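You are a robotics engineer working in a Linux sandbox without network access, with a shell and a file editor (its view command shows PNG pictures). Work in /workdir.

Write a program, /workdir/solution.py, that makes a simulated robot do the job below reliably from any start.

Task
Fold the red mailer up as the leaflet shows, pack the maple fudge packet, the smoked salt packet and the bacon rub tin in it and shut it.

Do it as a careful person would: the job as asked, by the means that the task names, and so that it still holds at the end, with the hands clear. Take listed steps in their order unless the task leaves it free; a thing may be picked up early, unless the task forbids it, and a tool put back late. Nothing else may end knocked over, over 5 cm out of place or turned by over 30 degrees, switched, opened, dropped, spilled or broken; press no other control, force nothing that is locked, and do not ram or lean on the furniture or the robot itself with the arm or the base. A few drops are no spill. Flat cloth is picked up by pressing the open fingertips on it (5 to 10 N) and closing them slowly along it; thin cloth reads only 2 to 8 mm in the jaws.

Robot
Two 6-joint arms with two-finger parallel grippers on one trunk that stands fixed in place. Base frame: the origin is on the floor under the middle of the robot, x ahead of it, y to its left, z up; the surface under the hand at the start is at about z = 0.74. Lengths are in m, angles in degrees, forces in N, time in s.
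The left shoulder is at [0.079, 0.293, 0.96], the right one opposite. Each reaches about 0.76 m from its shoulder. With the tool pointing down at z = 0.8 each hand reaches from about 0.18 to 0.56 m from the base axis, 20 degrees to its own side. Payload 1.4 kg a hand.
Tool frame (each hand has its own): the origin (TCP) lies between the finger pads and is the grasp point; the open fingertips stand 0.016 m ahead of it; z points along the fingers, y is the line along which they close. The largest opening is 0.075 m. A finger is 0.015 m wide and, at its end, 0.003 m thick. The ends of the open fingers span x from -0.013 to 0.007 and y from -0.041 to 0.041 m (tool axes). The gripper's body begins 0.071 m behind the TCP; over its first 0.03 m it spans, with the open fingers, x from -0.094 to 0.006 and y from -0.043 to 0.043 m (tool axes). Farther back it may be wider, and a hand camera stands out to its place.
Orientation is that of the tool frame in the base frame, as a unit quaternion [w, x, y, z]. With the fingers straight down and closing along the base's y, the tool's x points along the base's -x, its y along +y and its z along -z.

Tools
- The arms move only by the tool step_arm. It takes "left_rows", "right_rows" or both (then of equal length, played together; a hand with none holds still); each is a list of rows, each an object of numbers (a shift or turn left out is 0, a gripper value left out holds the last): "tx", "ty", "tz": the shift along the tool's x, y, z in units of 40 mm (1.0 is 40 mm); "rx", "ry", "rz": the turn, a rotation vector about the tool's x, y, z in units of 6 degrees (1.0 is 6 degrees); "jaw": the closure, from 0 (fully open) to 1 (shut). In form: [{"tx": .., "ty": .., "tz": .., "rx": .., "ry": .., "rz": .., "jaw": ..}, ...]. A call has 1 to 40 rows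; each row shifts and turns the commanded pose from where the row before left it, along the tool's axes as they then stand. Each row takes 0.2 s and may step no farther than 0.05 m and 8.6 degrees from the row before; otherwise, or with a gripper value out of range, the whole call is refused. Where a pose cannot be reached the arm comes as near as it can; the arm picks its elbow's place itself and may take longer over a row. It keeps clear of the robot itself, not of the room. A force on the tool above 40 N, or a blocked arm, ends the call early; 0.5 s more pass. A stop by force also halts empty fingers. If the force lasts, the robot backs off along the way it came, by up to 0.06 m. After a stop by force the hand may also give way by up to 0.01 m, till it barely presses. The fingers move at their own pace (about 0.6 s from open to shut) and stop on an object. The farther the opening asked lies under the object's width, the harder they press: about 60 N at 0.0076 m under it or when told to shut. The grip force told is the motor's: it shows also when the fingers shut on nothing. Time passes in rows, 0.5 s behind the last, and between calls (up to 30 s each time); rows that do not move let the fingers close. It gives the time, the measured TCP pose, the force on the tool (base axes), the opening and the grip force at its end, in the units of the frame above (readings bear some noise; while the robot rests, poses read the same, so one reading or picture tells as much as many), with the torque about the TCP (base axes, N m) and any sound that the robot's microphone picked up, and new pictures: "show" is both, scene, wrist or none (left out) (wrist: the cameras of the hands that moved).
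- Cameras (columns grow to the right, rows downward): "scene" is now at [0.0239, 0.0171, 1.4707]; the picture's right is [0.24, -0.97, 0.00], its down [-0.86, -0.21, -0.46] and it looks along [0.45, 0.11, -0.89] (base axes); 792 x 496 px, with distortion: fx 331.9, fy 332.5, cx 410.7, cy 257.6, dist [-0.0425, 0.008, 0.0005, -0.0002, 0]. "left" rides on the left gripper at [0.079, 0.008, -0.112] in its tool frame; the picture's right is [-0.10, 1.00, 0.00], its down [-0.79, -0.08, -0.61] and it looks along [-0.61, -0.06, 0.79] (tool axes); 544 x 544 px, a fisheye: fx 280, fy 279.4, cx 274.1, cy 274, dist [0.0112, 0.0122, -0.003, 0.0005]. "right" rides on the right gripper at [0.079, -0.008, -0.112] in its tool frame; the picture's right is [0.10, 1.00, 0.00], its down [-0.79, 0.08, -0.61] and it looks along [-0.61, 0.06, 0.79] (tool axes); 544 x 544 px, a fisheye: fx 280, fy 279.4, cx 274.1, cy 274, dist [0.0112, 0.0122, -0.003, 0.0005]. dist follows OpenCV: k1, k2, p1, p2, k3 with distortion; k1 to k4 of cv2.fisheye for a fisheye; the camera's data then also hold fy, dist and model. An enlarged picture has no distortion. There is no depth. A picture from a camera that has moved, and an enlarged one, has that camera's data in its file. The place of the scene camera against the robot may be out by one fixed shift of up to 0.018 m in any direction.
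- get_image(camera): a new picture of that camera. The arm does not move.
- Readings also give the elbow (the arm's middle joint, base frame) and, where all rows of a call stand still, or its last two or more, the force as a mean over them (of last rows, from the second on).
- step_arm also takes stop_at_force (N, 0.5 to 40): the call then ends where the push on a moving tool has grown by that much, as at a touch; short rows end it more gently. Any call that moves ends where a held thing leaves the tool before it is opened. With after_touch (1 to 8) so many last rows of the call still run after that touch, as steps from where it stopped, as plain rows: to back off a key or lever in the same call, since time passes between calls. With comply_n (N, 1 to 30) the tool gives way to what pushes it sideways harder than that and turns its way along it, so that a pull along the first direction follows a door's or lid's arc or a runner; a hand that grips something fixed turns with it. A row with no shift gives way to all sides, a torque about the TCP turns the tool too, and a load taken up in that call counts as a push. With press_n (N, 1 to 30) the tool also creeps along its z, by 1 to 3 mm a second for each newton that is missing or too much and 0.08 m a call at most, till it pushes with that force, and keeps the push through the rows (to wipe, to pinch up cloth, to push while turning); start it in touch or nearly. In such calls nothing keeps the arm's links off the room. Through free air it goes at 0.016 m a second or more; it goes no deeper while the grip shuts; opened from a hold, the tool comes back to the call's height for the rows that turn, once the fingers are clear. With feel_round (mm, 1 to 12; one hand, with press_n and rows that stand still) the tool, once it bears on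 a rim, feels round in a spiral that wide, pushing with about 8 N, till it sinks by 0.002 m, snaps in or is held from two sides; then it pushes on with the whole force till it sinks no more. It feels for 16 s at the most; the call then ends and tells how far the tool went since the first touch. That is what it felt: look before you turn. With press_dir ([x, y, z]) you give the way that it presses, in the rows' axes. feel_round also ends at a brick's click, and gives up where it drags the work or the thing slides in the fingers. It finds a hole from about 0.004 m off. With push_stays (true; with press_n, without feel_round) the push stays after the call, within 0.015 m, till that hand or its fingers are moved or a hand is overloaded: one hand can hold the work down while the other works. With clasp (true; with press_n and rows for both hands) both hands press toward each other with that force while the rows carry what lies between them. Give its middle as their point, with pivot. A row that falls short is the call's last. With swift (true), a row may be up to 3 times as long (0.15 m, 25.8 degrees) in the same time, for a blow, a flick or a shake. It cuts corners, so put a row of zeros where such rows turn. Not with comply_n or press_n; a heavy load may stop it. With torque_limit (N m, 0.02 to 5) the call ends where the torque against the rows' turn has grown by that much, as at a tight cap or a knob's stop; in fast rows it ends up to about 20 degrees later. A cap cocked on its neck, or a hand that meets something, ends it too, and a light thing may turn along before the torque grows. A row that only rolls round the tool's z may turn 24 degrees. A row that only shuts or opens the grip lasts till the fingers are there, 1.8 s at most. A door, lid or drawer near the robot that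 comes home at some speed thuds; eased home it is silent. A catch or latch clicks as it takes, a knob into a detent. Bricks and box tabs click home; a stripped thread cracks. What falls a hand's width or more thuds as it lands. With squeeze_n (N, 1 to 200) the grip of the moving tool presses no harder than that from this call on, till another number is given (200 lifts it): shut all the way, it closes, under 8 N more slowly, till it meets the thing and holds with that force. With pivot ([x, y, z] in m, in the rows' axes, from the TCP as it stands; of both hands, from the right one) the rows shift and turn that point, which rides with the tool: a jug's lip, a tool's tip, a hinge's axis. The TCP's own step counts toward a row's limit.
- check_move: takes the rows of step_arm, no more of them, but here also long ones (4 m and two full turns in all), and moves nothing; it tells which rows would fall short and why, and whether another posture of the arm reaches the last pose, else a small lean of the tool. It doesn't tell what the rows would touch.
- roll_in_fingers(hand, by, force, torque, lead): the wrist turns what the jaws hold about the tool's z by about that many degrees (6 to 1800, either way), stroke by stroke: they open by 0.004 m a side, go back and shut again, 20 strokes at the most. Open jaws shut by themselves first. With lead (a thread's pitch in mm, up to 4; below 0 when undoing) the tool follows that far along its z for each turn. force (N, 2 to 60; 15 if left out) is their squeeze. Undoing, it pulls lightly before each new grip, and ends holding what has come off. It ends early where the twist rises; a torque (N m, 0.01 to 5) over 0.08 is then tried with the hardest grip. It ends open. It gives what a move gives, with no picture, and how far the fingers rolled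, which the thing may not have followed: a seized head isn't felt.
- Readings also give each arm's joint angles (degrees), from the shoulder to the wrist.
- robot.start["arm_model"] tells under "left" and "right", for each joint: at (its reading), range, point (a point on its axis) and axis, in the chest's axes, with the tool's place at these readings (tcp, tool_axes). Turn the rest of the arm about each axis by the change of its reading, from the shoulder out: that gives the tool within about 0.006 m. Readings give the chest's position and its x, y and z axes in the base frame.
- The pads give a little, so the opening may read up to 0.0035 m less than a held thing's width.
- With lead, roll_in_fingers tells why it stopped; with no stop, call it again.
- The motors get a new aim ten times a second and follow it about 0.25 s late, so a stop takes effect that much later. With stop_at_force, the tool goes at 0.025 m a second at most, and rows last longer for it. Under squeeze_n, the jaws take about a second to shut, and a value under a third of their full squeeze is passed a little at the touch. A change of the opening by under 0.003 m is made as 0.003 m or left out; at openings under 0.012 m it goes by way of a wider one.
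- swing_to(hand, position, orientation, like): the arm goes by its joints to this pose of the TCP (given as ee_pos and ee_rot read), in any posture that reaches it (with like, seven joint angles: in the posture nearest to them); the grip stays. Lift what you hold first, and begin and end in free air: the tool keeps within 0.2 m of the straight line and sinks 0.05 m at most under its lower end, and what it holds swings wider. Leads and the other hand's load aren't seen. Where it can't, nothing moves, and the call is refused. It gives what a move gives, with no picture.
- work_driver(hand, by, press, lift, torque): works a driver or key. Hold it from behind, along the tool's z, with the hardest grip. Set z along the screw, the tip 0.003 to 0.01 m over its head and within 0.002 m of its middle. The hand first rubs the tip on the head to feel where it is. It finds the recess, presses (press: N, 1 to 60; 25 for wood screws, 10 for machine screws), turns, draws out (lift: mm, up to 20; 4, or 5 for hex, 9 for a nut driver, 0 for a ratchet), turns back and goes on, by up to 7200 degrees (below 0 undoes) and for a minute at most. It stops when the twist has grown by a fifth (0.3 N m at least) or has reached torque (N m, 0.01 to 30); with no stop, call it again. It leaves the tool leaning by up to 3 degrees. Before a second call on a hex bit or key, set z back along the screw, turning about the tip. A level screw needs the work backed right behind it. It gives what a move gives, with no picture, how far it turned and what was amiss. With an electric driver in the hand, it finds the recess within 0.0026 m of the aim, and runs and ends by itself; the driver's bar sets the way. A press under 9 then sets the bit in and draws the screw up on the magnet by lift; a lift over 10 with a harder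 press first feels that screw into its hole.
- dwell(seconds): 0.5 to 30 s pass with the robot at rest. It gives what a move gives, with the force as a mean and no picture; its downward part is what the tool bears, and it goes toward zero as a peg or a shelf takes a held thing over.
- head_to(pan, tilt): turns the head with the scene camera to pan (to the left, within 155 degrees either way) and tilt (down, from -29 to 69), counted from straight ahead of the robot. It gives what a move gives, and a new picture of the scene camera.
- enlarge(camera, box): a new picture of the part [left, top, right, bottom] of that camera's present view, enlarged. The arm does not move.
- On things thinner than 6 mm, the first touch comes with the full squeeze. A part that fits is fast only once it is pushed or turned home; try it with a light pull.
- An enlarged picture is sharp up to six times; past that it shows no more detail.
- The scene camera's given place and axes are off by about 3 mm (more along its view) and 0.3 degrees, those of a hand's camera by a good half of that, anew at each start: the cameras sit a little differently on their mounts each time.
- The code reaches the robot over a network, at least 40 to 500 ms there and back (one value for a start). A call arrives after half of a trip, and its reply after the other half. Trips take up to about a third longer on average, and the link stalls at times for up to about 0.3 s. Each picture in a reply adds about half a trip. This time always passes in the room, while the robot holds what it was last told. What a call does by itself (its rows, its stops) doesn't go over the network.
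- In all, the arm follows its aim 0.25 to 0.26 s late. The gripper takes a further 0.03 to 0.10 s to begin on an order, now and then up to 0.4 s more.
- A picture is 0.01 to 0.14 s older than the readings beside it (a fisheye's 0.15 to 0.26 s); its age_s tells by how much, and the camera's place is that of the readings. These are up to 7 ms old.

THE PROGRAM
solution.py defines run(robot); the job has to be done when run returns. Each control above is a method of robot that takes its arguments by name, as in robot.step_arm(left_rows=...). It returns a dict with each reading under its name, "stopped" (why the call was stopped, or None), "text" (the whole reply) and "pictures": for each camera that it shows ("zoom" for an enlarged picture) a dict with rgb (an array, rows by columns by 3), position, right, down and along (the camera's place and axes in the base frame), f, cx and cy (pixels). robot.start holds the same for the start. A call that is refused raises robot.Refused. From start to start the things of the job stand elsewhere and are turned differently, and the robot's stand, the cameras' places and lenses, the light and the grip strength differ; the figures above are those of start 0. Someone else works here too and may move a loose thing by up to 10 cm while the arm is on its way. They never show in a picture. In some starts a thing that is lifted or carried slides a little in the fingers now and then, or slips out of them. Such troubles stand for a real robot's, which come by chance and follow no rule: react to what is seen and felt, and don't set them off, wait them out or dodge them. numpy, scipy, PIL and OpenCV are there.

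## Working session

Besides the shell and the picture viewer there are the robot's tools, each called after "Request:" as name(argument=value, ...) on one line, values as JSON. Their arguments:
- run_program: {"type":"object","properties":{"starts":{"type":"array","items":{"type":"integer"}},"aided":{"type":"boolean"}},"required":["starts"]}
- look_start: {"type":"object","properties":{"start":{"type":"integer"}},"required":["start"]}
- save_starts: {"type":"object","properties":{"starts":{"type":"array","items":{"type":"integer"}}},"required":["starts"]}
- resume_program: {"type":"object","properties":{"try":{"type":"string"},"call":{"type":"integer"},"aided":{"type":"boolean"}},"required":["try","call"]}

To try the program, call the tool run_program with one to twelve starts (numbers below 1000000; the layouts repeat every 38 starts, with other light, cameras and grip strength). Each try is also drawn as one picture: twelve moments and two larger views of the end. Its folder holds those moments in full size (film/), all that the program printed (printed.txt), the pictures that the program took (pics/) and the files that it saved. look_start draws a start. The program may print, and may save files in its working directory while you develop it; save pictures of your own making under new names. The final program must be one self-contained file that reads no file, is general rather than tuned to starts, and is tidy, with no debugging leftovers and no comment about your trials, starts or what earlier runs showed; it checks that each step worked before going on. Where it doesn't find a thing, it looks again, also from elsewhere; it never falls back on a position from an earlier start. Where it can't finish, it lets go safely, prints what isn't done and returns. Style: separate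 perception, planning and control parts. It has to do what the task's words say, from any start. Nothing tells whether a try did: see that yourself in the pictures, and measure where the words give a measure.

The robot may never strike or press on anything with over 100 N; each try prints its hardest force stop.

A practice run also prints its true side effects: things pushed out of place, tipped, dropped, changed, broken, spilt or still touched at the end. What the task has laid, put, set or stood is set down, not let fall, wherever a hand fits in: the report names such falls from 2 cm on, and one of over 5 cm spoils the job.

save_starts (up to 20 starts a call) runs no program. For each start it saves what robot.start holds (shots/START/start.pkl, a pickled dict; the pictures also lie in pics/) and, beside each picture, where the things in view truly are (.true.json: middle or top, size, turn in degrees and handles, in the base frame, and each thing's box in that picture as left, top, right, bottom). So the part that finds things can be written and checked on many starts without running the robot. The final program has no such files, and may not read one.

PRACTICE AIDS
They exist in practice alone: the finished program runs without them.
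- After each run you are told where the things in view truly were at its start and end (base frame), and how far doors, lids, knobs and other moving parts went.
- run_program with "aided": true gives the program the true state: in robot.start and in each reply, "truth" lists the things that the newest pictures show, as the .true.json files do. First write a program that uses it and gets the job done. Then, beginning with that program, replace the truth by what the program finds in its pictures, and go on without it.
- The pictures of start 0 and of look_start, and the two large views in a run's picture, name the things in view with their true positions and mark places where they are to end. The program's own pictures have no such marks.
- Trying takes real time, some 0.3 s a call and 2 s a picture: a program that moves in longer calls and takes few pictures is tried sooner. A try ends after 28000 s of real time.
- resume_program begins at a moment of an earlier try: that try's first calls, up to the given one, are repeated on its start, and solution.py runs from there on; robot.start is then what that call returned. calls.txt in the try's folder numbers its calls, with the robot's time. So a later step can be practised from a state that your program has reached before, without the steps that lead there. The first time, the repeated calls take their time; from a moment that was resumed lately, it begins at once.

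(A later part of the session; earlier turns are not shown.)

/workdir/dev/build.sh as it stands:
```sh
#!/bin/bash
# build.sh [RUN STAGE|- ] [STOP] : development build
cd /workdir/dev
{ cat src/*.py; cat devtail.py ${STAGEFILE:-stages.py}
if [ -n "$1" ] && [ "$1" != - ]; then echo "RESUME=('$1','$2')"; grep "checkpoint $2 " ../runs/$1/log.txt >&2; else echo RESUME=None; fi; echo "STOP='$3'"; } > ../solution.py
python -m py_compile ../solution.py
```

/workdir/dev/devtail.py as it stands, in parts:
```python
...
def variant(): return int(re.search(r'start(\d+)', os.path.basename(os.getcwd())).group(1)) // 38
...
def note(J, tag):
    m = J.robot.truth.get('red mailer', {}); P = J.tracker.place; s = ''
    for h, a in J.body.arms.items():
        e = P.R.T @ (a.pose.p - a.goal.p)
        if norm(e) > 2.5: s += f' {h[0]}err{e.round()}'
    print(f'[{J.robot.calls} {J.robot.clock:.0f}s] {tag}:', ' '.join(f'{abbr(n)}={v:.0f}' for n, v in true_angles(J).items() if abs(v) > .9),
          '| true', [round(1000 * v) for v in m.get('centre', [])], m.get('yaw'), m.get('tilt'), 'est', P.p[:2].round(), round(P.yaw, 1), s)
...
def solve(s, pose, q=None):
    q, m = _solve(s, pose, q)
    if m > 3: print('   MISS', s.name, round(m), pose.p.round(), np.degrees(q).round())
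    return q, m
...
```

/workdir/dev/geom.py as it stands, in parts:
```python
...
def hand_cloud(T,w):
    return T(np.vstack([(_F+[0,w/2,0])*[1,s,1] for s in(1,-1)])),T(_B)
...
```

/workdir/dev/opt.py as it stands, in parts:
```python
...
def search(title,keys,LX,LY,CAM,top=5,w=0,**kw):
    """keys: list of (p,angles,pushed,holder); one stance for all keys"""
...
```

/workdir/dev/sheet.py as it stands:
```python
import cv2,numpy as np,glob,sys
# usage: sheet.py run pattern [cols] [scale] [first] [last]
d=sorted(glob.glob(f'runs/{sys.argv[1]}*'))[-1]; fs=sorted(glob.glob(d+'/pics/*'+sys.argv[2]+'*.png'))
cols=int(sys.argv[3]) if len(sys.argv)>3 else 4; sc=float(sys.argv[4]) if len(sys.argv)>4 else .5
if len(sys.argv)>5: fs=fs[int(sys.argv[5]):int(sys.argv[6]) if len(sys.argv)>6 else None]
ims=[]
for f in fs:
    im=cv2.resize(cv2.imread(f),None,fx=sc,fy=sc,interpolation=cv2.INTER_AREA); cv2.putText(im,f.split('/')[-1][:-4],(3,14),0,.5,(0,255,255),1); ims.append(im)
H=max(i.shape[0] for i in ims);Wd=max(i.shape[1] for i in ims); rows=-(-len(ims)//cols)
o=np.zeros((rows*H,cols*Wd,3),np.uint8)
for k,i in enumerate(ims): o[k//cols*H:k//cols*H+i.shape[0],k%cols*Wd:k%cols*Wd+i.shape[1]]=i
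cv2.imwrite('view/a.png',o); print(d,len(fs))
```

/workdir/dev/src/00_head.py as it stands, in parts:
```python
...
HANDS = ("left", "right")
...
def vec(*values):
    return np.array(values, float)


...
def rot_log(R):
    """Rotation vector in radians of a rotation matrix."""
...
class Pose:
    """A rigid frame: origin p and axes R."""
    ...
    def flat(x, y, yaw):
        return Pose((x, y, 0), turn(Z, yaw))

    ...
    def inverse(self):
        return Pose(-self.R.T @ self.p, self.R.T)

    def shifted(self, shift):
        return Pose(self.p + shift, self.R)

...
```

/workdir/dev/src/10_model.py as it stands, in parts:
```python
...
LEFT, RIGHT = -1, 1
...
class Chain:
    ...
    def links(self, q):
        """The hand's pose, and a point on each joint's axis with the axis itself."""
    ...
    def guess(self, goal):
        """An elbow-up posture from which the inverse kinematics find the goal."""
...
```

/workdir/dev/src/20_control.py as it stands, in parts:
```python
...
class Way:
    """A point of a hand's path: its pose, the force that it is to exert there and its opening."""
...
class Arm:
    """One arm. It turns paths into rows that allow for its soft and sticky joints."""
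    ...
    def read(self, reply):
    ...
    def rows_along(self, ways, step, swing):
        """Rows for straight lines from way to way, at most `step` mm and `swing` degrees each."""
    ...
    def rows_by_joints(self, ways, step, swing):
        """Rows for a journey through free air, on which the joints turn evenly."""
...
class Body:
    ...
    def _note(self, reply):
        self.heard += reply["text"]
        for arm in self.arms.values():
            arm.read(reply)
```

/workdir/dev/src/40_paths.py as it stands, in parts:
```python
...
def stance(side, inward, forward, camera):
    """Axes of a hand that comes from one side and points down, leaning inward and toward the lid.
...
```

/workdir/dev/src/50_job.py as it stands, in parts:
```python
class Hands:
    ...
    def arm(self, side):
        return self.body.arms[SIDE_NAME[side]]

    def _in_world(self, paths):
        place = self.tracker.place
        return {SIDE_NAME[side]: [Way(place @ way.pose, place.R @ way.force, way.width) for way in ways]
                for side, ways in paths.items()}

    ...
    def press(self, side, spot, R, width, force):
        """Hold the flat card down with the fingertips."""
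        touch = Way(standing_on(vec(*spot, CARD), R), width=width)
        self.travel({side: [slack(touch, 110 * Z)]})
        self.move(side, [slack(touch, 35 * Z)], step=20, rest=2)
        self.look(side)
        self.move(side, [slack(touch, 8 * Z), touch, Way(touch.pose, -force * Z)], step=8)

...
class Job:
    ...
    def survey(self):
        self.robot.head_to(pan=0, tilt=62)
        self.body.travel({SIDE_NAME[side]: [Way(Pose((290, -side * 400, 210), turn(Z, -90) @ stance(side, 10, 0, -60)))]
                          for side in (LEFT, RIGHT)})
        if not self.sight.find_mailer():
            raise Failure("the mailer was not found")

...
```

```bash
cd /workdir; tail -n 30 runs/016*/log.txt
```

```text
==> runs/016_start1/log.txt <==
[4 5s] found:  | true [360, 38, 741] -75.0 0 est [363.  38.] -75.2 
   fit 12 scene 0.07
[14 22s] dragged:  | true [359, 29, 742] -75.0 0 est [368.  28.] -74.7  rerr[-2. -3.  1.]
   fit 22 scene 0.05
[24 38s] dragged:  | true [358, 26, 742] -74.0 0 est [368.  25.] -74.6  rerr[-2. -4.  1.]
   fit 32 scene 0.05
[34 55s] dragged:  | true [358, 24, 742] -75.0 0 est [368.  23.] -74.6  rerr[-2. -4.  1.]
=== checkpoint s_place call 37
[41 67s] holding:  | true [358, 24, 741] -75.0 0 est [369.  20.] -75.4  lerr[-9. -3. -6.] rerr[-2. -1. -3.]
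[45 80s] lifted:  | true [358, 24, 741] -74.0 0 est [367.  20.] -76.3  lerr[-8. -3. -6.] rerr[-10.  39.  15.]
[48 84s] rest:  | true [358, 24, 741] -74.0 0 est [368.  20.] -74.7  lerr[-8. -3. -6.]
[52 97s] lifted: fw=101 | true [359, 24, 741] -74.0 0 est [367.  21.] -75.7  lerr[-8. -3. -6.] rerr[1. 7. 5.]
[55 101s] rest: fw=50 | true [359, 24, 741] -74.0 0 est [368.  20.] -74.8  lerr[-8. -3. -6.] rerr[3. 0. 0.]
=== checkpoint s_lift call 55
[58 110s] pushed: fw=51 | true [359, 24, 741] -74.0 0 est [368.  21.] -75.4  lerr[-8. -3. -6.] rerr[ 5. 22. -5.]
[59 118s] held: fw=51 | true [359, 24, 741] -74.0 0 est [368.  21.] -75.4  lerr[-8. -3. -6.] rerr[ 5. 23. -5.]
[63 125s] front: fw=50 | true [359, 24, 741] -74.0 0 est [368.  20.] -74.8  lerr[-7. -3. -5.]
[66 130s] front: fw=50 | true [359, 24, 741] -74.0 0 est [368.  20.] -74.8 
=== checkpoint s_front call 66
[66 130s] end: fw=50 | true [359, 24, 741] -74.0 0 est [368.  20.] -74.8 

==> runs/016_start22/log.txt <==
[46 100s] lifted:  | true [402, 12, 741] -101.0 0 est [393.  16.] -100.3  lerr[ -4.  -7. -10.] rerr[46. 66. 21.]
[49 104s] rest:  | true [402, 12, 741] -101.0 0 est [393.  16.] -100.8  lerr[ -4.  -7. -10.] rerr[52. 13. 16.]
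[53 118s] lifted:  | true [402, 12, 741] -101.0 0 est [394.  16.] -100.3  lerr[ -4.  -7. -10.] rerr[45. 67. 21.]
[56 123s] rest:  | true [402, 12, 741] -101.0 0 est [393.  16.] -100.8  lerr[ -4.  -7. -10.] rerr[53. 14. 18.]
=== checkpoint s_lift call 56
   fit 58 right 0.68
   STOPPED 59 stopped in row 3 (right hand): the force on the tool passed its limit at 47 N (the readings are from after the stop); the commanded pose is now the measured one
Traceback (most recent call last):
  File "solution.py", line 1134, in run
    f(J); checkpoint(J, f.__name__)
    ~^^^
  File "solution.py", line 1154, in s_front
    J.bend_front_wall(143); seen(J, 'front')
    ~~~~~~~~~~~~~~~~~^^^^^
  File "solution.py", line 1056, in bend_front_wall
    way = self.sweep(RIGHT, "front wall", (42, -108), {45: (20, 20, 0), 100: (25, 10, 0), 150: (30, 0, 0)},
  File "solution.py", line 1049, in sweep
    self.hands.move(side, [begin] + [way(angle) for angle in steps(first, last, 7)], step=9, rest=2)
    ~~~~~~~~~~~~~~~^^^^^^^^^^^^^^^^^^^^^^^^^^^^^^^^^^^^^^^^^^^^^^^^^^^^^^^^^^^^^^^^^^^^^^^^^^^^^^^^^
  File "solution.py", line 928, in move
    self.body.move(self._in_world({side: ways}), **pace)
    ~~~~~~~~~~~~~~^^^^^^^^^^^^^^^^^^^^^^^^^^^^^^^^^^^^^^
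  File "solution.py", line 426, in move
    self._play({hand: self.arms[hand].rows_along(ways, step, swing) for hand, ways in paths.items()}, rest)
    ~~~~~~~~~~^^^^^^^^^^^^^^^^^^^^^^^^^^^^^^^^^^^^^^^^^^^^^^^^^^^^^^^^^^^^^^^^^^^^^^^^^^^^^^^^^^^^^^^^^^^^^
  File "solution.py", line 447, in _play
    raise Blocked(reply["stopped"])
<run_path>.Blocked: stopped in row 3 (right hand): the force on the tool passed its limit at 47 N (the readings are from after the stop); the commanded pose is now the measured one
[59 128s] end:  | true [402, 12, 741] -101.0 0 est [391.  18.] -100.6  lerr[-1. -7. -3.]

==> runs/016_start34/log.txt <==
[42 83s] rest:  | true [393, -6, 741] -78.0 0 est [400.  -5.] -78.5  lerr[-4. -0. -5.] rerr[ 4. -2. -9.]
[46 96s] lifted:  | true [395, -5, 741] -78.0 0 est [400.  -5.] -78.7  lerr[-4.  2. -6.] rerr[-13.  41.  19.]
[49 100s] rest:  | true [395, -5, 741] -78.0 0 est [402.  -5.] -77.9  lerr[-4.  2. -6.] rerr[ 1. -1.  3.]
[53 114s] lifted: fw=5 | true [397, -6, 741] -77.0 0 est [402.  -5.] -78.0  lerr[-3.  3. -6.] rerr[-12.  42.  17.]
[56 118s] rest: fw=5 | true [397, -6, 741] -77.0 0 est [403.  -5.] -77.3  lerr[-3.  3. -6.] rerr[1. 2. 2.]
=== checkpoint s_lift call 56
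   STOPPED 59 stopped in row 3 (right hand): the force on the tool passed its limit at 53 N (the readings are from after the stop); the commanded pose is now the measured one
Traceback (most recent call last):
  File "solution.py", line 1134, in run
    f(J); checkpoint(J, f.__name__)
    ~^^^
  File "solution.py", line 1154, in s_front
    J.bend_front_wall(143); seen(J, 'front')
    ~~~~~~~~~~~~~~~~~^^^^^
  File "solution.py", line 1056, in bend_front_wall
    way = self.sweep(RIGHT, "front wall", (42, -108), {45: (20, 20, 0), 100: (25, 10, 0), 150: (30, 0, 0)},
  File "solution.py", line 1049, in sweep
    self.hands.move(side, [begin] + [way(angle) for angle in steps(first, last, 7)], step=9, rest=2)
    ~~~~~~~~~~~~~~~^^^^^^^^^^^^^^^^^^^^^^^^^^^^^^^^^^^^^^^^^^^^^^^^^^^^^^^^^^^^^^^^^^^^^^^^^^^^^^^^^
  File "solution.py", line 928, in move
    self.body.move(self._in_world({side: ways}), **pace)
    ~~~~~~~~~~~~~~^^^^^^^^^^^^^^^^^^^^^^^^^^^^^^^^^^^^^^
  File "solution.py", line 426, in move
    self._play({hand: self.arms[hand].rows_along(ways, step, swing) for hand, ways in paths.items()}, rest)
    ~~~~~~~~~~^^^^^^^^^^^^^^^^^^^^^^^^^^^^^^^^^^^^^^^^^^^^^^^^^^^^^^^^^^^^^^^^^^^^^^^^^^^^^^^^^^^^^^^^^^^^^
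  File "solution.py", line 447, in _play
    raise Blocked(reply["stopped"])
<run_path>.Blocked: stopped in row 3 (right hand): the force on the tool passed its limit at 53 N (the readings are from after the stop); the commanded pose is now the measured one
[59 123s] end: fw=5 | true [397, -6, 741] -77.0 0 est [399.  -3.] -76.6  lerr[-1.  3. -2.]
```

```bash
cd /workdir; head -n 16 runs/016_start22/log.txt; head -n 14 runs/016_start34/log.txt; python dev/sheet.py 016_start22 _ 5 .4 3
```

```text
[4 5s] found:  | true [437, 35, 741] -103.0 0 est [437.  44.] -103.5  rerr[ 0. -3.  1.]
[12 24s] dragged:  | true [410, 18, 742] -102.0 0 est [398.  19.] -102.1  lerr[-1. -1.  3.] rerr[-0. -4.  0.]
[20 40s] dragged:  | true [405, 14, 742] -102.0 0 est [389.  12.] -101.5  lerr[-1. -3. -1.] rerr[-0. -5.  0.]
[28 57s] dragged:  | true [402, 12, 742] -101.0 0 est [384.   9.] -101.1  rerr[-1. -6.  0.]
=== checkpoint s_place call 31
[35 68s] holding:  | true [402, 12, 741] -101.0 0 est [388.  11.] -100.6  lerr[ -4.  -7. -10.]
[39 81s] lifted:  | true [402, 12, 741] -101.0 0 est [397.  17.] -100.0  lerr[ -4.  -7. -10.] rerr[45. 64. 21.]
[42 86s] rest:  | true [402, 12, 741] -101.0 0 est [392.  16.] -100.8  lerr[ -4.  -7. -10.] rerr[49. 14. 14.]
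[46 100s] lifted:  | true [402, 12, 741] -101.0 0 est [393.  16.] -100.3  lerr[ -4.  -7. -10.] rerr[46. 66. 21.]
[49 104s] rest:  | true [402, 12, 741] -101.0 0 est [393.  16.] -100.8  lerr[ -4.  -7. -10.] rerr[52. 13. 16.]
[53 118s] lifted:  | true [402, 12, 741] -101.0 0 est [394.  16.] -100.3  lerr[ -4.  -7. -10.] rerr[45. 67. 21.]
[56 123s] rest:  | true [402, 12, 741] -101.0 0 est [393.  16.] -100.8  lerr[ -4.  -7. -10.] rerr[53. 14. 18.]
=== checkpoint s_lift call 56
   fit 58 right 0.68
   STOPPED 59 stopped in row 3 (right hand): the force on the tool passed its limit at 47 N (the readings are from after the stop); the commanded pose is now the measured one
Traceback (most recent call last):
[4 5s] found:  | true [429, -13, 741] -76.0 0 est [438. -17.] -75.5 
[12 23s] dragged:  | true [404, -6, 742] -77.0 0 est [407.  -2.] -77.4  rerr[ 2. -2.  1.]
[20 39s] dragged:  | true [397, -5, 742] -78.0 0 est [396.   1.] -78.5 
[28 55s] dragged:  | true [391, -6, 742] -79.0 0 est [393.  -4.] -79.2  rerr[ 1. -3.  0.]
=== checkpoint s_place call 31
[35 66s] holding:  | true [391, -6, 741] -79.0 0 est [398.  -6.] -79.5  lerr[-4. -3. -6.]
[39 78s] lifted:  | true [393, -6, 741] -78.0 0 est [398.  -5.] -79.5  lerr[-4. -0. -6.] rerr[-11.  40.  16.]
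[42 83s] rest:  | true [393, -6, 741] -78.0 0 est [400.  -5.] -78.5  lerr[-4. -0. -5.] rerr[ 4. -2. -9.]
[46 96s] lifted:  | true [395, -5, 741] -78.0 0 est [400.  -5.] -78.7  lerr[-4.  2. -6.] rerr[-13.  41.  19.]
[49 100s] rest:  | true [395, -5, 741] -78.0 0 est [402.  -5.] -77.9  lerr[-4.  2. -6.] rerr[ 1. -1.  3.]
[53 114s] lifted: fw=5 | true [397, -6, 741] -77.0 0 est [402.  -5.] -78.0  lerr[-3.  3. -6.] rerr[-12.  42.  17.]
[56 118s] rest: fw=5 | true [397, -6, 741] -77.0 0 est [403.  -5.] -77.3  lerr[-3.  3. -6.] rerr[1. 2. 2.]
=== checkpoint s_lift call 56
   STOPPED 59 stopped in row 3 (right hand): the force on the tool passed its limit at 53 N (the readings are from after the stop); the commanded pose is now the measured one
runs/016_start22 19
```

View /workdir/runs/016_start22/film.png

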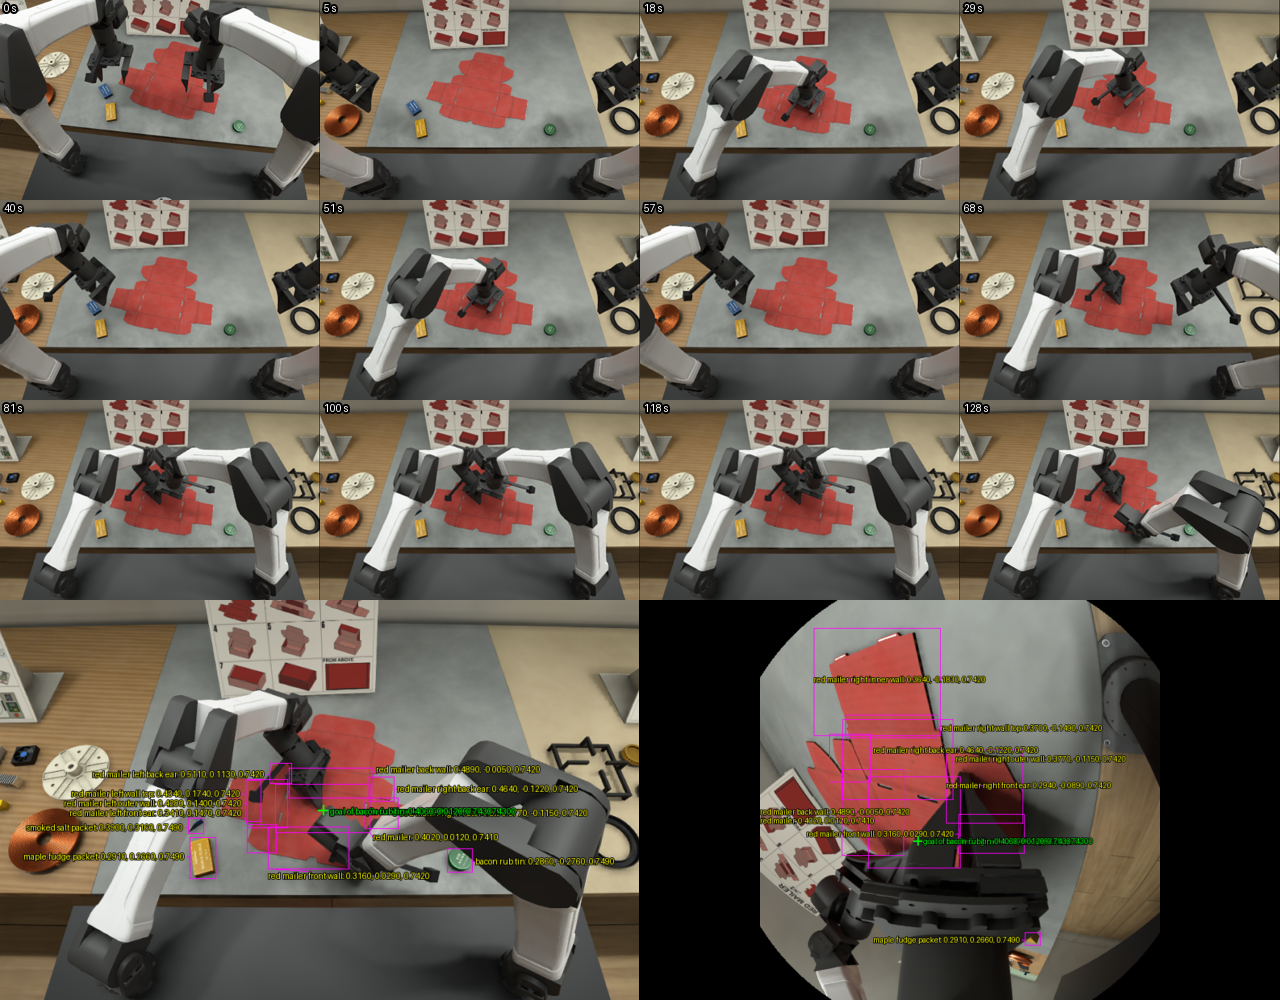

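```bash
cd /workdir; ls runs/016_start22 | head -50 | tr '\n' ' '; sed -n 35,44p runs/016_start22/calls.txt | cut -c1-300; cat > dev/d1.py <<'E'
exec(open('/workdir/dev/base.py').read())
import sys
for f in sorted(glob.glob(f'/workdir/runs/{sys.argv[1]}/p*.pkl')):
    o=pickle.load(open(f,'rb'));s=o['state']['state'];A=o['state']['arms']
    print(f[-7:-4],o['camera'][0],s[:2],'sc',s[19:22],'L',np.degrees(s[25:31]),'R',np.degrees(s[43:49]),'| lag', np.degrees(A['right']['aim_q']-A['right']['q']))
E
python dev/d1.py 016_start22
```

```text
c_s_lift.pkl c_s_place.pkl calls.txt film film.png log.txt p003.pkl p004.pkl p007.pkl p012.pkl p015.pkl p020.pkl p023.pkl p028.pkl p030.pkl p031.pkl p034.pkl p037.pkl p042.pkl p044.pkl p049.pkl p051.pkl p056.pkl p058.pkl pics printed.txt solution.py 35 68.5 s step_arm
36 70.6 s step_arm
37 70.8 s get_image
38 74.9 s step_arm
39 81.3 s step_arm
40 83.2 s step_arm
41 85.7 s step_arm
42 85.9 s enlarge
43 88.9 s step_arm
44 89.1 s get_image
003 s [0. 0.] sc [0. 0. 0.] L [0. 0. 0. 0. 0. 0.] R [0. 0. 0. 0. 0. 0.] | lag [-0.2 -0.8  0.4  0.8 -0.9 -1.3]
004 s [437.6  43.4] sc [ 1.9  0.5 -3.1] L [0. 0. 0. 0. 0. 0.] R [0. 0. 0. 0. 0. 0.] | lag [-0.2 -0.8  0.4  0.8 -0.9 -1.3]
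007 l [436.9  44. ] sc [ 2.5  0.  -4.2] L [0. 0. 0. 0. 0. 0.] R [0. 0. 0. 0. 0. 0.] | lag [-0.2 -0.8  0.2  0.8 -0.8 -1.1]
012 s [370.   0.] sc [-2.  -0.  -4.1] L [-1.5  0.3  0.8  2.7  1.7 -0.2] R [0. 0. 0. 0. 0. 0.] | lag [-0.2 -0.7  0.1  0.7 -0.8 -1.1]
015 l [398.   19.3] sc [-9.3 -6.8 -4. ] L [-0.3  0.1  1.2  2.6  1.7  0.7] R [0. 0. 0. 0. 0. 0.] | lag [-0.2 -0.6  0.1  0.7 -0.8 -1.1]
020 s [370.   0.] sc [-9.3 -6.3 -4. ] L [-0.3  0.1  1.2  2.7  1.8  0.7] R [0. 0. 0. 0. 0. 0.] | lag [-0.1 -0.6 -0.   0.7 -0.7 -1. ]
023 l [388.7  12.3] sc [-13.   -9.5  -4.1] L [ 0.2 -0.   1.4  2.6  1.8  1.2] R [0. 0. 0. 0. 0. 0.] | lag [-0.1 -0.6 -0.1  0.7 -0.7 -1. ]
028 s [370.   0.] sc [-12.9  -9.3  -4. ] L [0.2 0.  1.4 2.6 1.9 1.3] R [0. 0. 0. 0. 0. 0.] | lag [-0.1 -0.5 -0.2  0.7 -0.7 -0.9]
030 l [383.9   8.7] sc [-15.2 -11.1  -4.1] L [ 0.5 -0.1  1.5  2.6  1.9  1.6] R [0. 0. 0. 0. 0. 0.] | lag [ 0.2 -0.7  0.7 -0.9 -1.2  0.9]
031 r [383.5  10.8] sc [-14.2 -10.3  -3.9] L [0.1 0.3 0.9 3.1 1.2 1.1] R [0. 0. 0. 0. 0. 0.] | lag [ 0.2 -0.7  0.7 -0.9 -1.2  0.9]
034 l [387.6  13.1] sc [-11.4  -9.5  -3.8] L [-0.2  0.5  0.6  3.2  1.2  1.2] R [-1.2 -1.8  1.5  0.2 -1.7  0.8] | lag [ 0.3 -0.7  0.7 -1.  -0.9  0.9]
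037 r [388.   11.2] sc [-11.3  -9.8  -3.8] L [-0.2  0.5  0.6  3.2  1.3  1.4] R [-1.3 -1.9  1.6  0.3 -1.7  0.9] | lag [ 8.3  7.6 -4.7 -3.9  6.1  1.2]
042 s [397.   16.7] sc [-6.9 -6.  -4. ] L [-1.   0.7  0.4  3.3  1.3  1. ] R [-0.3 -0.3  0.9 -0.8 -1.8  2.1] | lag [12.2 -2.6  5.1 -6.9  2.1  5.4]
044 r [392.2  16.2] sc [-6.5 -5.6 -4.1] L [-1.1  0.7  0.4  3.3  1.3  0.9] R [-0.2 -0.4  1.  -1.  -1.8  2.2] | lag [ 8.9  7.6 -4.  -4.4  5.6  1.5]
049 s [393.4  16.3] sc [-6.  -5.7 -4.1] L [-1.1  0.7  0.4  3.3  1.3  0.9] R [-0.1 -0.4  1.  -1.  -1.8  2.5] | lag [12.7 -2.8  5.6 -7.5  2.1  5.7]
051 r [392.8  16.3] sc [-6.1 -5.7 -4.2] L [-1.1  0.7  0.4  3.3  1.3  0.9] R [-0.1 -0.4  1.  -1.  -1.7  2.5] | lag [ 9.2  7.6 -4.5 -3.9  5.9  1.6]
056 s [393.5  16.4] sc [-5.8 -5.8 -4.2] L [-1.1  0.7  0.3  3.3  1.3  0.9] R [-0.  -0.4  1.  -1.  -1.7  2.6] | lag [12.8 -2.9  5.8 -7.5  2.1  5.7]
058 r [393.   16.3] sc [-5.9 -5.7 -4.3] L [-1.1  0.7  0.3  3.3  1.3  0.9] R [-0.  -0.4  1.  -1.  -1.7  2.6] | lag [  7.6  13.8  -3.1 -15.4  -6.8   1.5]
```

```bash
cd /workdir/dev; cat > x1.py <<'E'
def s_place(J): pass
def s_x(J):
    H=J.hands
    H.press(LEFT, (-5, 12), stance(LEFT, 40, -15, -70), 0, 25); J.note('holding')
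    import copy
    def chk(tag, ways, travel=False):
        a=H.arm(RIGHT); keep=dict(vars(a)); W=H._in_world({RIGHT:ways})['right']
        rows=a.rows_by_joints(W,35,7) if travel else a.rows_along(W,20,6); vars(a).update(keep)
        r=J.robot.check_move(right_rows=rows[:40]); print(tag,len(rows),{k:v for k,v in r.items() if k!='pictures'})
    R = stance(RIGHT, 5, 9, 0)
    chk('hover',[Way(Pose((32,-109,44),R))],True)
    chk('in',[Way(Pose((200,-109,44),R)),Way(Pose((0,-109,44),R)),Way(Pose((-100,-109,44),R))])
    chk('in2',[Way(Pose((200,0,44),R)),Way(Pose((0,0,44),R)),Way(Pose((-100,0,44),R))])
    a=H.arm(RIGHT);rows=a.rows_by_joints(H._in_world({RIGHT:[Way(Pose((32,-109,44),R))]})['right'],35,7)
    r=J.robot.step_arm(right_rows=rows);print(r['text']);J.body._note(r);J.note('x')
STAGES=[s_place,s_x]
E
STAGEFILE=x1.py ./build.sh 016_start22 s_place
```

```text
=== checkpoint s_place call 31
```

Request:
resume_program(try="016_start22", call=31, aided=true)

```text
start 22: the program ran to its end; ended at 71 s after 8 calls; force stops 0; side effects: gift box is still touched; picture: runs/017_start22/film.png
truly, at the start (base frame, m): red mailer middle [0.437, 0.035, 0.741], turned -103.0 degrees; maple fudge packet middle [0.291, 0.266, 0.749], turned 17.0 degrees; red mailer inside top [0.441, 0.034, 0.743], turned -103.0 degrees; smoked salt packet middle [0.39, 0.316, 0.749], turned -140.0 degrees; bacon rub tin middle [0.286, -0.276, 0.749], turned 146.0 degrees; red mailer right front ear middle [0.325, -0.061, 0.741], turned to -0.0 degrees (shut 90.0, open 0.0); red mailer left front ear middle [0.38, 0.172, 0.741], turned to -0.0 degrees (shut 90.0, open 0.0); red mailer right outer wall middle [0.407, -0.091, 0.741], turned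 to -0.0 degrees (shut 90.0, open 0.0); red mailer right wall top middle [0.399, -0.125, 0.741], turned to 0.0 degrees (shut 90.0, open 0.0); red mailer right inner wall middle [0.391, -0.159, 0.741], turned to 0.0 degrees (shut 90.0, open 0.0); red mailer front wall middle [0.352, 0.055, 0.741], turned to 0.0 degrees (shut 90.0, open 0.0); red mailer left wall top middle [0.475, 0.195, 0.741], turned to 0.0 degrees (shut 90.0, open 0.0); red mailer left outer wall middle [0.467, 0.162, 0.741], turned to -0.0 degrees (shut 90.0, open 0.0); red mailer left inner wall middle [0.483, 0.229, 0.741], turned to 0.0 degrees (shut 90.0, open 0.0); red mailer right back ear middle [0.493, -0.102, 0.741], turned to 0.0 degrees (shut 90.0, open 0.0); red mailer back wall middle [0.523, 0.015, 0.741], turned to -0.0 degrees (shut 90.0, open 0.0)
truly, at the end (base frame, m): red mailer middle [0.402, 0.012, 0.741], turned -101.0 degrees; maple fudge packet middle [0.291, 0.266, 0.749], turned 17.0 degrees; red mailer inside top [0.406, 0.011, 0.743], turned -101.0 degrees; smoked salt packet middle [0.39, 0.316, 0.749], turned -140.0 degrees; bacon rub tin middle [0.286, -0.276, 0.749], turned 146.0 degrees; red mailer back wall middle [0.489, -0.005, 0.741], turned to 0.0 degrees (shut 90.0, open 0.0); red mailer right front ear middle [0.294, -0.089, 0.742], turned to 0.0 degrees (shut 90.0, open 0.0); red mailer front wall middle [0.316, 0.029, 0.742], turned to 0.2 degrees (shut 90.0, open 0.0); red mailer left outer wall middle [0.428, 0.14, 0.741], turned to 0.0 degrees (shut 90.0, open 0.0); red mailer left back ear middle [0.511, 0.113, 0.742], turned to 0.1 degrees (shut 90.0, open 0.0); red mailer right outer wall middle [0.377, -0.115, 0.742], turned to 0.1 degrees (shut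 90.0, open 0.0); red mailer left front ear middle [0.341, 0.147, 0.742], turned to 0.0 degrees (shut 90.0, open 0.0); red mailer left wall top middle [0.434, 0.174, 0.742], turned to 0.0 degrees (shut 90.0, open 0.0); red mailer right back ear middle [0.464, -0.122, 0.742], turned to 0.0 degrees (shut 90.0, open 0.0); red mailer right wall top middle [0.37, -0.15, 0.742], turned to -0.0 degrees (shut 90.0, open 0.0); red mailer lid middle [0.574, -0.022, 0.741], turned to -0.0 degrees (shut 90.0, open 0.0)
truly, parts that move: red mailer right front ear turns from 90 (shut) to 0 (open) degrees: -0 at the start, -0 to -0 on the way, 0 at the end; red mailer left front ear turns from 90 (shut) to 0 (open) degrees: -0 at the start, -0 to -0 on the way, 0 at the end; red mailer right outer wall turns from 90 (shut) to 0 (open) degrees: -0 at the start, -0 to 0.1 on the way, 0.1 at the end; red mailer right wall top turns from 90 (shut) to 0 (open) degrees: 0 at the start, 0 to 0 on the way, -0 at the end; red mailer right inner wall turns from 90 (shut) to 0 (open) degrees: 0 at the start, 0 to 0 on the way, -0 at the end; red mailer front wall turns from 90 (shut) to 0 (open) degrees: 0 at the start, 0 to 0.2 on the way, 0.2 at the end; red mailer left wall top turns from 90 (shut) to 0 (open) degrees: 0 at the start, 0 to 0 on the way, 0 at the end; red mailer left outer wall turns from 90 (shut) to 0 (open) degrees: -0 at the start, -0 to -0 on the way, 0 at the end
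```

```bash
cd /workdir; cat runs/017*/log.txt | cut -c1-1500
```

```text
[35 68s] holding:  | true [402, 12, 741] -101.0 0 est [388.  11.] -100.7  lerr[ -4.  -4. -10.]
hover 8 {'stopped': None, 'text': 'right hand would fall short: row 7, 8 (row 7: the arm would meet the other arm; short by 0.015 m and 2.0 degrees; another posture of the arm reaches the last pose)', 'right hand would fall short': 'row 7, 8 (row 7: the arm would meet the other arm; short by 0.015 m and 2.0 degrees; another posture of the arm reaches the last pose)', 'truth': [{'name': 'red mailer', 'centre': [0.402, 0.012, 0.741], 'size': [0.196, 0.113, 0.003], 'yaw': -101.0, 'tilt': 0, 'foot_top_z': [0.74, 0.743]}, {'name': 'maple fudge packet', 'centre': [0.291, 0.266, 0.749], 'size': [0.078, 0.04, 0.018], 'yaw': 17.0, 'tilt': 0, 'foot_top_z': [0.74, 0.758]}, {'name': 'red mailer inside', 'top': [0.406, 0.011, 0.743], 'size': [0.152, 0.086], 'yaw': -101.0}, {'name': 'smoked salt packet', 'centre': [0.39, 0.316, 0.749], 'size': [0.066, 0.04, 0.018], 'yaw': -140.0, 'tilt': 0, 'foot_top_z': [0.74, 0.758]}, {'name': 'bacon rub tin', 'centre': [0.286, -0.276, 0.749], 'size': [0.049, 0.049, 0.018], 'yaw': 146.0, 'tilt': 0, 'foot_top_z': [0.74, 0.758]}, {'name': 'red mailer back wall', 'centre': [0.489, -0.005, 0.741], 'moves': 'turns', 'axis': [-0.19, -0.98, 0.0], 'pivot': [0.458, 0.001, 0.741], 'now': 0.0, 'shut_open': [90.0, 0.0]}, {'name': 'red mailer front wall', 'centre': [0.316, 0.029, 0.742], 'moves': 'turns', 'axis': [0.19, 0.98, 0.0], 'pivot': [0.347, 0.023, 0.741], 'now': 0.2, 'shut_open': [90.0, 0.0]}, {'name': 'red mailer left outer wall', 'centre': [0.428, 0.14, 0.7
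in 24 {'stopped': None, 'text': 'right hand would fall short: row 19, 20, 21, 22, 23, 24 (row 19: the arm would meet the other arm; short by 0.013 m and 0.0 degrees; no clear posture reaches the last pose from here)', 'right hand would fall short': 'row 19, 20, 21, 22, 23, 24 (row 19: the arm would meet the other arm; short by 0.013 m and 0.0 degrees; no clear posture reaches the last pose from here)', 'truth': [{'name': 'red mailer', 'centre': [0.402, 0.012, 0.741], 'size': [0.196, 0.113, 0.003], 'yaw': -101.0, 'tilt': 0, 'foot_top_z': [0.74, 0.743]}, {'name': 'maple fudge packet', 'centre': [0.291, 0.266, 0.749], 'size': [0.078, 0.04, 0.018], 'yaw': 17.0, 'tilt': 0, 'foot_top_z': [0.74, 0.758]}, {'name': 'red mailer inside', 'top': [0.406, 0.011, 0.743], 'size': [0.152, 0.086], 'yaw': -101.0}, {'name': 'smoked salt packet', 'centre': [0.39, 0.316, 0.749], 'size': [0.066, 0.04, 0.018], 'yaw': -140.0, 'tilt': 0, 'foot_top_z': [0.74, 0.758]}, {'name': 'bacon rub tin', 'centre': [0.286, -0.276, 0.749], 'size': [0.049, 0.049, 0.018], 'yaw': 146.0, 'tilt': 0, 'foot_top_z': [0.74, 0.758]}, {'name': 'red mailer back wall', 'centre': [0.489, -0.005, 0.741], 'moves': 'turns', 'axis': [-0.19, -0.98, 0.0], 'pivot': [0.458, 0.001, 0.741], 'now': 0.0, 'shut_open': [90.0, 0.0]}, {'name': 'red mailer front wall', 'centre': [0.316, 0.029, 0.742], 'moves': 'turns', 'axis': [0.19, 0.98, 0.0], 'pivot': [0.347, 0.023, 0.741], 'now': 0.2, 'shut_open': [90.0, 0.0]}, {'name': 'red mailer left oute
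   MISS right 6 [406. 109.  44.] [ 55.  79.  21.  71.  98. -27.]
in2 24 {'stopped': None, 'text': 'right hand would fall short: row 18, 19, 20, 21, 22, 23, 24 (row 18: the arm would meet the other arm; short by 0.019 m and 0.0 degrees; no clear posture reaches the last pose from here)', 'right hand would fall short': 'row 18, 19, 20, 21, 22, 23, 24 (row 18: the arm would meet the other arm; short by 0.019 m and 0.0 degrees; no clear posture reaches the last pose from here)', 'truth': [{'name': 'red mailer', 'centre': [0.402, 0.012, 0.741], 'size': [0.196, 0.113, 0.003], 'yaw': -101.0, 'tilt': 0, 'foot_top_z': [0.74, 0.743]}, {'name': 'maple fudge packet', 'centre': [0.291, 0.266, 0.749], 'size': [0.078, 0.04, 0.018], 'yaw': 17.0, 'tilt': 0, 'foot_top_z': [0.74, 0.758]}, {'name': 'red mailer inside', 'top': [0.406, 0.011, 0.743], 'size': [0.152, 0.086], 'yaw': -101.0}, {'name': 'smoked salt packet', 'centre': [0.39, 0.316, 0.749], 'size': [0.066, 0.04, 0.018], 'yaw': -140.0, 'tilt': 0, 'foot_top_z': [0.74, 0.758]}, {'name': 'bacon rub tin', 'centre': [0.286, -0.276, 0.749], 'size': [0.049, 0.049, 0.018], 'yaw': 146.0, 'tilt': 0, 'foot_top_z': [0.74, 0.758]}, {'name': 'red mailer back wall', 'centre': [0.489, -0.005, 0.741], 'moves': 'turns', 'axis': [-0.19, -0.98, 0.0], 'pivot': [0.458, 0.001, 0.741], 'now': 0.0, 'shut_open': [90.0, 0.0]}, {'name': 'red mailer front wall', 'centre': [0.316, 0.029, 0.742], 'moves': 'turns', 'axis': [0.19, 0.98, 0.0], 'pivot': [0.347, 0.023, 0.741], 'now': 0.2, 'shut_open': [90.0, 0.0]}, {'name': 'red mailer 
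clock: 71.2
left_ee_pos: [0.4169, 0.017, 0.7502]
left_ee_rot: [-0.048, 0.28, 0.891, -0.353]
left_contact_force: [-2.3, 1.3, 23.5]
left_wrist_torque: [0.01, 0.3, 0.06]
left_width: 0.0
left_grip_force: 40.6
left_joint angles: [25.1, 66.3, 0.0, 64.1, 49.8, 48.3, -9.9]
left_elbow: [0.297, 0.1889, 1.0659]
right_ee_pos: [0.2927, -0.0347, 0.8176]
right_ee_rot: [0.066, -0.594, 0.801, -0.011]
right_contact_force: [-4.0, -5.8, 0.4]
right_wrist_torque: [-0.08, 0.12, 0.07]
right_width: 0.0752
right_grip_force: 0.1
right_joint angles: [52.8, 29.1, 0.0, 105.9, 38.1, 93.4, -20.5]
right_elbow: [0.1499, -0.182, 1.1911]
right hand out of reach, approached as far as the arm can: row 7 (row 7: the arm would meet the other arm; short by 0.017 m and 3.0 degrees)
right joints allow a turn about the tool's z of: [140.0, -100.0]
chest position: [-0.0003, 0.0, 0.9601]
chest axes: [[1.0, 0.0, 0.0003], [0.0, 1.0, 0.0], [-0.0003, 0.0, 1.0]]
head pan, tilt: [0.0, 62.0]
[39 71s] x:  | true [402, 12, 741] -101.0 0 est [388.  11.] -100.7  lerr[ -4.  -4. -10.] rerr[37. 24. 22.]
=== checkpoint s_x call 39
[39 71s] end:  | true [402, 12, 741] -101.0 0 est [388.  11.] -100.7  lerr[ -4.  -4. -10.] rerr[37. 24. 22.]
```

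```bash
cd /workdir/dev; cat > x1.py <<'E'
def s_x(J):
    J.survey(); rng=np.random.default_rng(variant()); box=Pose.flat(370,0,-90); out=[]
    tt=Pose(-16*Z)
    def row(a,b):
        c=(a@tt).inverse()@b@tt
        return dict(zip(("tx","ty","tz","rx","ry","rz"),np.r_[c.p/40,np.degrees(rot_log(c.R))/6].tolist()))
    L,R=J.body.arms['left'],J.body.arms['right']
    while len(out)<260:
        def st(s): return stance(s,rng.uniform(0,50),rng.uniform(-15,30),rng.choice([0,0,-90,-90,rng.uniform(-140,40)]))
        pl=box@Pose((rng.uniform(-100,0),rng.uniform(-60,60),rng.uniform(0,100)),st(LEFT))
        e=box@Pose(box.inverse()(pl.p)+vec(-40,rng.uniform(-130,130),rng.uniform(-20,90)),st(RIGHT))
        path=[e.shifted(box.R@X*d) for d in range(300,-1,-25)]
        if max(L.chain.inverse(pl,L.chain.guess(pl),margin=.1)[1],*[R.chain.inverse(p,R.chain.guess(p),margin=.1)[1] for p in (path[0],path[-1])])>1: continue
        lr=[row(L.aim,pl)]+[{}]*13; rr=[{},row(R.aim,path[0])]+[row(a,b) for a,b in zip(path,path[1:])]
        w=rng.choice([0,75]); lr[0]['jaw']=1-w/75; w2=rng.choice([0,75]); rr[0]={'jaw':1-w2/75}
        try: t=J.robot.check_move(left_rows=lr,right_rows=rr)['text']
        except J.robot.Refused as ex: t='refused '+str(ex)
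        out.append(((pl.p,pl.R),[(p.p,p.R) for p in path],w,w2,t))
    pickle.dump((out,{k:v for k,v in J.first.items() if k not in('pictures','truth')}),open('probe.pkl','wb'))
STAGES=[s_x]
E
STAGEFILE=x1.py ./build.sh
```

```text
(no output)
```

Request:
run_program(starts=[22])

```text
start 22: the program ran to its end; ended at 60 s after 264 calls; force stops 0; side effects: none; picture: runs/018_start22/film.png
truly, at the start (base frame, m): red mailer middle [0.437, 0.035, 0.741], turned -103.0 degrees; maple fudge packet middle [0.291, 0.266, 0.749], turned 17.0 degrees; red mailer inside top [0.441, 0.034, 0.743], turned -103.0 degrees; smoked salt packet middle [0.39, 0.316, 0.749], turned -140.0 degrees; bacon rub tin middle [0.286, -0.276, 0.749], turned 146.0 degrees; red mailer right front ear middle [0.325, -0.061, 0.741], turned to -0.0 degrees (shut 90.0, open 0.0); red mailer left front ear middle [0.38, 0.172, 0.741], turned to -0.0 degrees (shut 90.0, open 0.0); red mailer right outer wall middle [0.407, -0.091, 0.741], turned to -0.0 degrees (shut 90.0, open 0.0); red mailer right wall top middle [0.399, -0.125, 0.741], turned to 0.0 degrees (shut 90.0, open 0.0); red mailer right inner wall middle [0.391, -0.159, 0.741], turned to 0.0 degrees (shut 90.0, open 0.0); red mailer front wall middle [0.352, 0.055, 0.741], turned to 0.0 degrees (shut 90.0, open 0.0); red mailer left wall top middle [0.475, 0.195, 0.741], turned to 0.0 degrees (shut 90.0, open 0.0); red mailer left outer wall middle [0.467, 0.162, 0.741], turned to -0.0 degrees (shut 90.0, open 0.0); red mailer left inner wall middle [0.483, 0.229, 0.741], turned to 0.0 degrees (shut 90.0, open 0.0); red mailer right back ear middle [0.493, -0.102, 0.741], turned to 0.0 degrees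 (shut 90.0, open 0.0); red mailer back wall middle [0.523, 0.015, 0.741], turned to -0.0 degrees (shut 90.0, open 0.0)
truly, at the end (base frame, m): red mailer middle [0.437, 0.035, 0.741], turned -103.0 degrees; maple fudge packet middle [0.291, 0.266, 0.749], turned 17.0 degrees; red mailer inside top [0.441, 0.034, 0.743], turned -103.0 degrees; smoked salt packet middle [0.39, 0.316, 0.749], turned -140.0 degrees; bacon rub tin middle [0.286, -0.276, 0.749], turned 146.0 degrees; copper coil middle [0.329, 0.619, 0.757], turned -90.0 degrees; coil rest middle [0.329, 0.619, 0.747], turned -90.0 degrees; large drip ring middle [0.329, -0.624, 0.746], turned -90.0 degrees; red mailer left front ear middle [0.38, 0.172, 0.741], turned to -0.0 degrees (shut 90.0, open 0.0); red mailer left inner wall middle [0.483, 0.229, 0.741], turned to 0.0 degrees (shut 90.0, open 0.0); red mailer right inner wall middle [0.391, -0.159, 0.741], turned to 0.0 degrees (shut 90.0, open 0.0); red mailer left wall top middle [0.475, 0.195, 0.741], turned to 0.0 degrees (shut 90.0, open 0.0); red mailer left outer wall middle [0.467, 0.162, 0.741], turned to -0.0 degrees (shut 90.0, open 0.0); red mailer right wall top middle [0.399, -0.125, 0.741], turned to 0.0 degrees (shut 90.0, open 0.0); pan support middle [0.509, -0.631, 0.767], turned -90.0 degrees; coil carrier middle [0.514, 0.619, 0.752], turned -78.0 degrees
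truly, parts that move: red mailer right front ear turns from 90 (shut) to 0 (open) degrees: -0 at the start, -0 to -0 on the way, -0 at the end; red mailer left front ear turns from 90 (shut) to 0 (open) degrees: -0 at the start, -0 to -0 on the way, -0 at the end; red mailer right outer wall turns from 90 (shut) to 0 (open) degrees: -0 at the start, -0 to -0 on the way, -0 at the end; red mailer right wall top turns from 90 (shut) to 0 (open) degrees: 0 at the start, 0 to 0 on the way, 0 at the end; red mailer right inner wall turns from 90 (shut) to 0 (open) degrees: 0 at the start, 0 to 0 on the way, 0 at the end; red mailer front wall turns from 90 (shut) to 0 (open) degrees: 0 at the start, 0 to 0 on the way, 0 at the end; red mailer left wall top turns from 90 (shut) to 0 (open) degrees: 0 at the start, 0 to 0 on the way, 0 at the end; red mailer left outer wall turns from 90 (shut) to 0 (open) degrees: -0 at the start, -0 to -0 on the way, -0 at the end
```

```bash
cd /workdir; cat runs/018*/log.txt | cut -c1-300|tail; python -c "
import pickle
o,s=pickle.load(open('runs/018_start22/probe.pkl','rb'))
for x in o[:6]: print(x[-1][:330])"
```

```text
=== checkpoint s_x call 264
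[264 5s] end:  | true [] None None est [437.  44.] -103.5  rerr[ 0. -3.  1.]
right hand would fall short: row 14 (row 14: the arm would meet the other arm; short by 0.017 m and 0.0 degrees; another posture of the arm reaches the last pose)
right hand would fall short: row 2, 3, 4, 5, 6, 7, 8, 9, 10, 11, 12, 13, 14 (row 2: the arm would meet the robot's body; short by 0.036 m and 4.0 degrees; no clear posture reaches the last pose from here; it does with the tool turned by [-12.0, 9.0, 3.0] degrees about the base axes)
right hand would fall short: row 12, 13, 14 (row 12: the arm would meet the other arm; short by 0.021 m and 0.0 degrees; another posture of the arm reaches the last pose)
every row is in reach
right hand would fall short: row 2, 3, 4, 5, 6, 7, 8, 9, 10, 11, 12, 13, 14 (row 2: the arm would meet the robot's body; short by 0.017 m and 5.0 degrees; no clear posture reaches the last pose from here)
right hand would fall short: row 13, 14 (row 13: the arm would meet the other arm; short by 0.019 m and 0.0 degrees; another posture of the arm reaches the last pose)
```

```bash
cd /workdir; cat > dev/d2.py <<'E'
exec(open('/workdir/dev/base.py').read())
import re
o,s=pickle.load(open('runs/018_start22/probe.pkl','rb'));A={h:Arm(h,s) for h in HANDS};box=Pose.flat(370,0,-90)
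def parts(ch,q,w):
    T,P,Ax=ch.links(q);F,B=hand_cloud(T,w);l=T.inverse()(B)
    d={'fing':F,'body':B[(l[:,2]>-117)&(l[:,0]<7)],'motor':B[(l[:,2]<=-117)&(l[:,0]<-13)],'cam':B[(l[:,0]>7)]}
    for n,i in (('fore',2),('w1',3),('w2',4)): d[n]=np.linspace(P[i],P[i+1],12)
    return d
rows=[];body=[]
for pl,path,w,w2,t in o:
    m=re.search(r'right hand would fall short: .*?\(row (\d+): (.*?); short by ([\d.]+) m and ([\d.]+)',t)
    if 'left hand' in t or not m: continue
    k=int(m[1])
    if k==2:
        if 'body' in m[2]:
            p=Pose(*path[0]);q=A['right'].solve(p)[0];T,P,_=A['right'].chain.links(q);body.append((float(m[3]),p.p,np.degrees(q),P[5],T(vec(89,0,-140))))
        continue
    if 'other arm' not in m[2]: print(k,m[2]);continue
    p=Pose(*path[k-2]).shifted(box.R@X*float(m[3])*1000)
    a=parts(A['left'].chain,A['left'].solve(Pose(*pl))[0],w);b=parts(A['right'].chain,A['right'].solve(p)[0],w2)
    D={(i,j):cKDTree(a[i]).query(b[j])[0].min()-30*(i in('fore','w1','w2'))-30*(j in('fore','w1','w2')) for i in a for j in b};kk=min(D,key=D.get);rows.append(('-'.join(sorted(kk)),D[kk],float(m[3])))
for k in sorted({r[0] for r in rows}): print(k,np.sort([round(r[1]) for r in rows if r[0]==k]))
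print('short',np.sort([r[2]*1000 for r in rows])[::8])
for b in sorted(body,key=lambda b:b[0])[::3]: print(b)
ch=A['right'].chain;print(ch.hand.inverse()(ch.points))
E
OMP_NUM_THREADS=1 python dev/d2.py
```

```text
body-body [ 0  0  0  0  0  1  1  1  1  2  5  5  7  9 12 13 14]
body-cam [ 1  1  1 11 24]
body-fing [ 0  0  0  0  0  0  0  0  0  0  0  1  1  1  1  1  1  1  1  1  1  1  1  1  1  1  1  1  4  4  6  6  7  7  9 10 11 11 13 14 14 14 14 15 17 19 21 25 25 29 45]
body-motor [1]
body-w1 [21 31 48]
body-w2 [-19 -18 -17 -13 -12 -10  -9  -8  -8  -8  -7  -6  -5  -5  -4  -4  -4  -3  -1  -1   0   0  12]
cam-fing [ 0  0  0  1  1  2  5 17]
cam-w1 [-9  3 14 16]
cam-w2 [-20 -16 -15  -8  -2]
fing-fing [ 0  0  0  0  0  0  0  0  0  0  0  0  0  0  0  0  0  1  1  1  1  1  1  1  2  2  4  5  7 20 21 32]
fing-motor [21]
fing-w1 [26 35 36]
fing-w2 [-18 -18 -17 -14 -14 -11  -9  -6  -6  -4  -3  -2  -1  -1  -1   0   4]
short [ 3.  4.  5.  6.  7.  9. 10. 10. 12. 13. 15. 17. 18. 19. 20. 21. 22. 23. 24. 25. 25. 28.]
(0.004, array([ 203.5, -173. ,   90.7]), array([ 15.5,  -7.5, 147.8,  41.6,  50. , -79.1]), array([ 232.3, -228.7,  230.8]), array([ 230.9, -328.3,  142.4]))
(0.017, array([ 200.6, -247.6,   58.1]), array([ 20.3,  -2.8, 148.4,  41.3,  77.1, -71.3]), array([ 228. , -229.2,  207.9]), array([ 226.7, -359. ,  178.3]))
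(0.028, array([ 303.3, -160.8,   19.4]), array([ 27.8,   9.9, 151.4,  -8. ,  92.9,  25.1]), array([ 281.5, -184.9,  169.4]), array([ 164.1, -183.7,  106.6]))
(0.058, array([ 281.8, -258.8,    2.1]), array([-23.2,  31.6, 142.7,  10.9,  39.3, -35.3]), array([ 285.6, -366.7,  111. ]), array([ 163.9, -361.6,   57.3]))
[[ 269.5 -218.5   12.2]
 [ 252.8 -206.9  -28.6]
 [ 162.2 -144.7 -268.6]
 [ -44.2   -0.2 -256.3]
 [ -76.3   22.6 -182.4]
 [ -44.    -0.  -147. ]]
```

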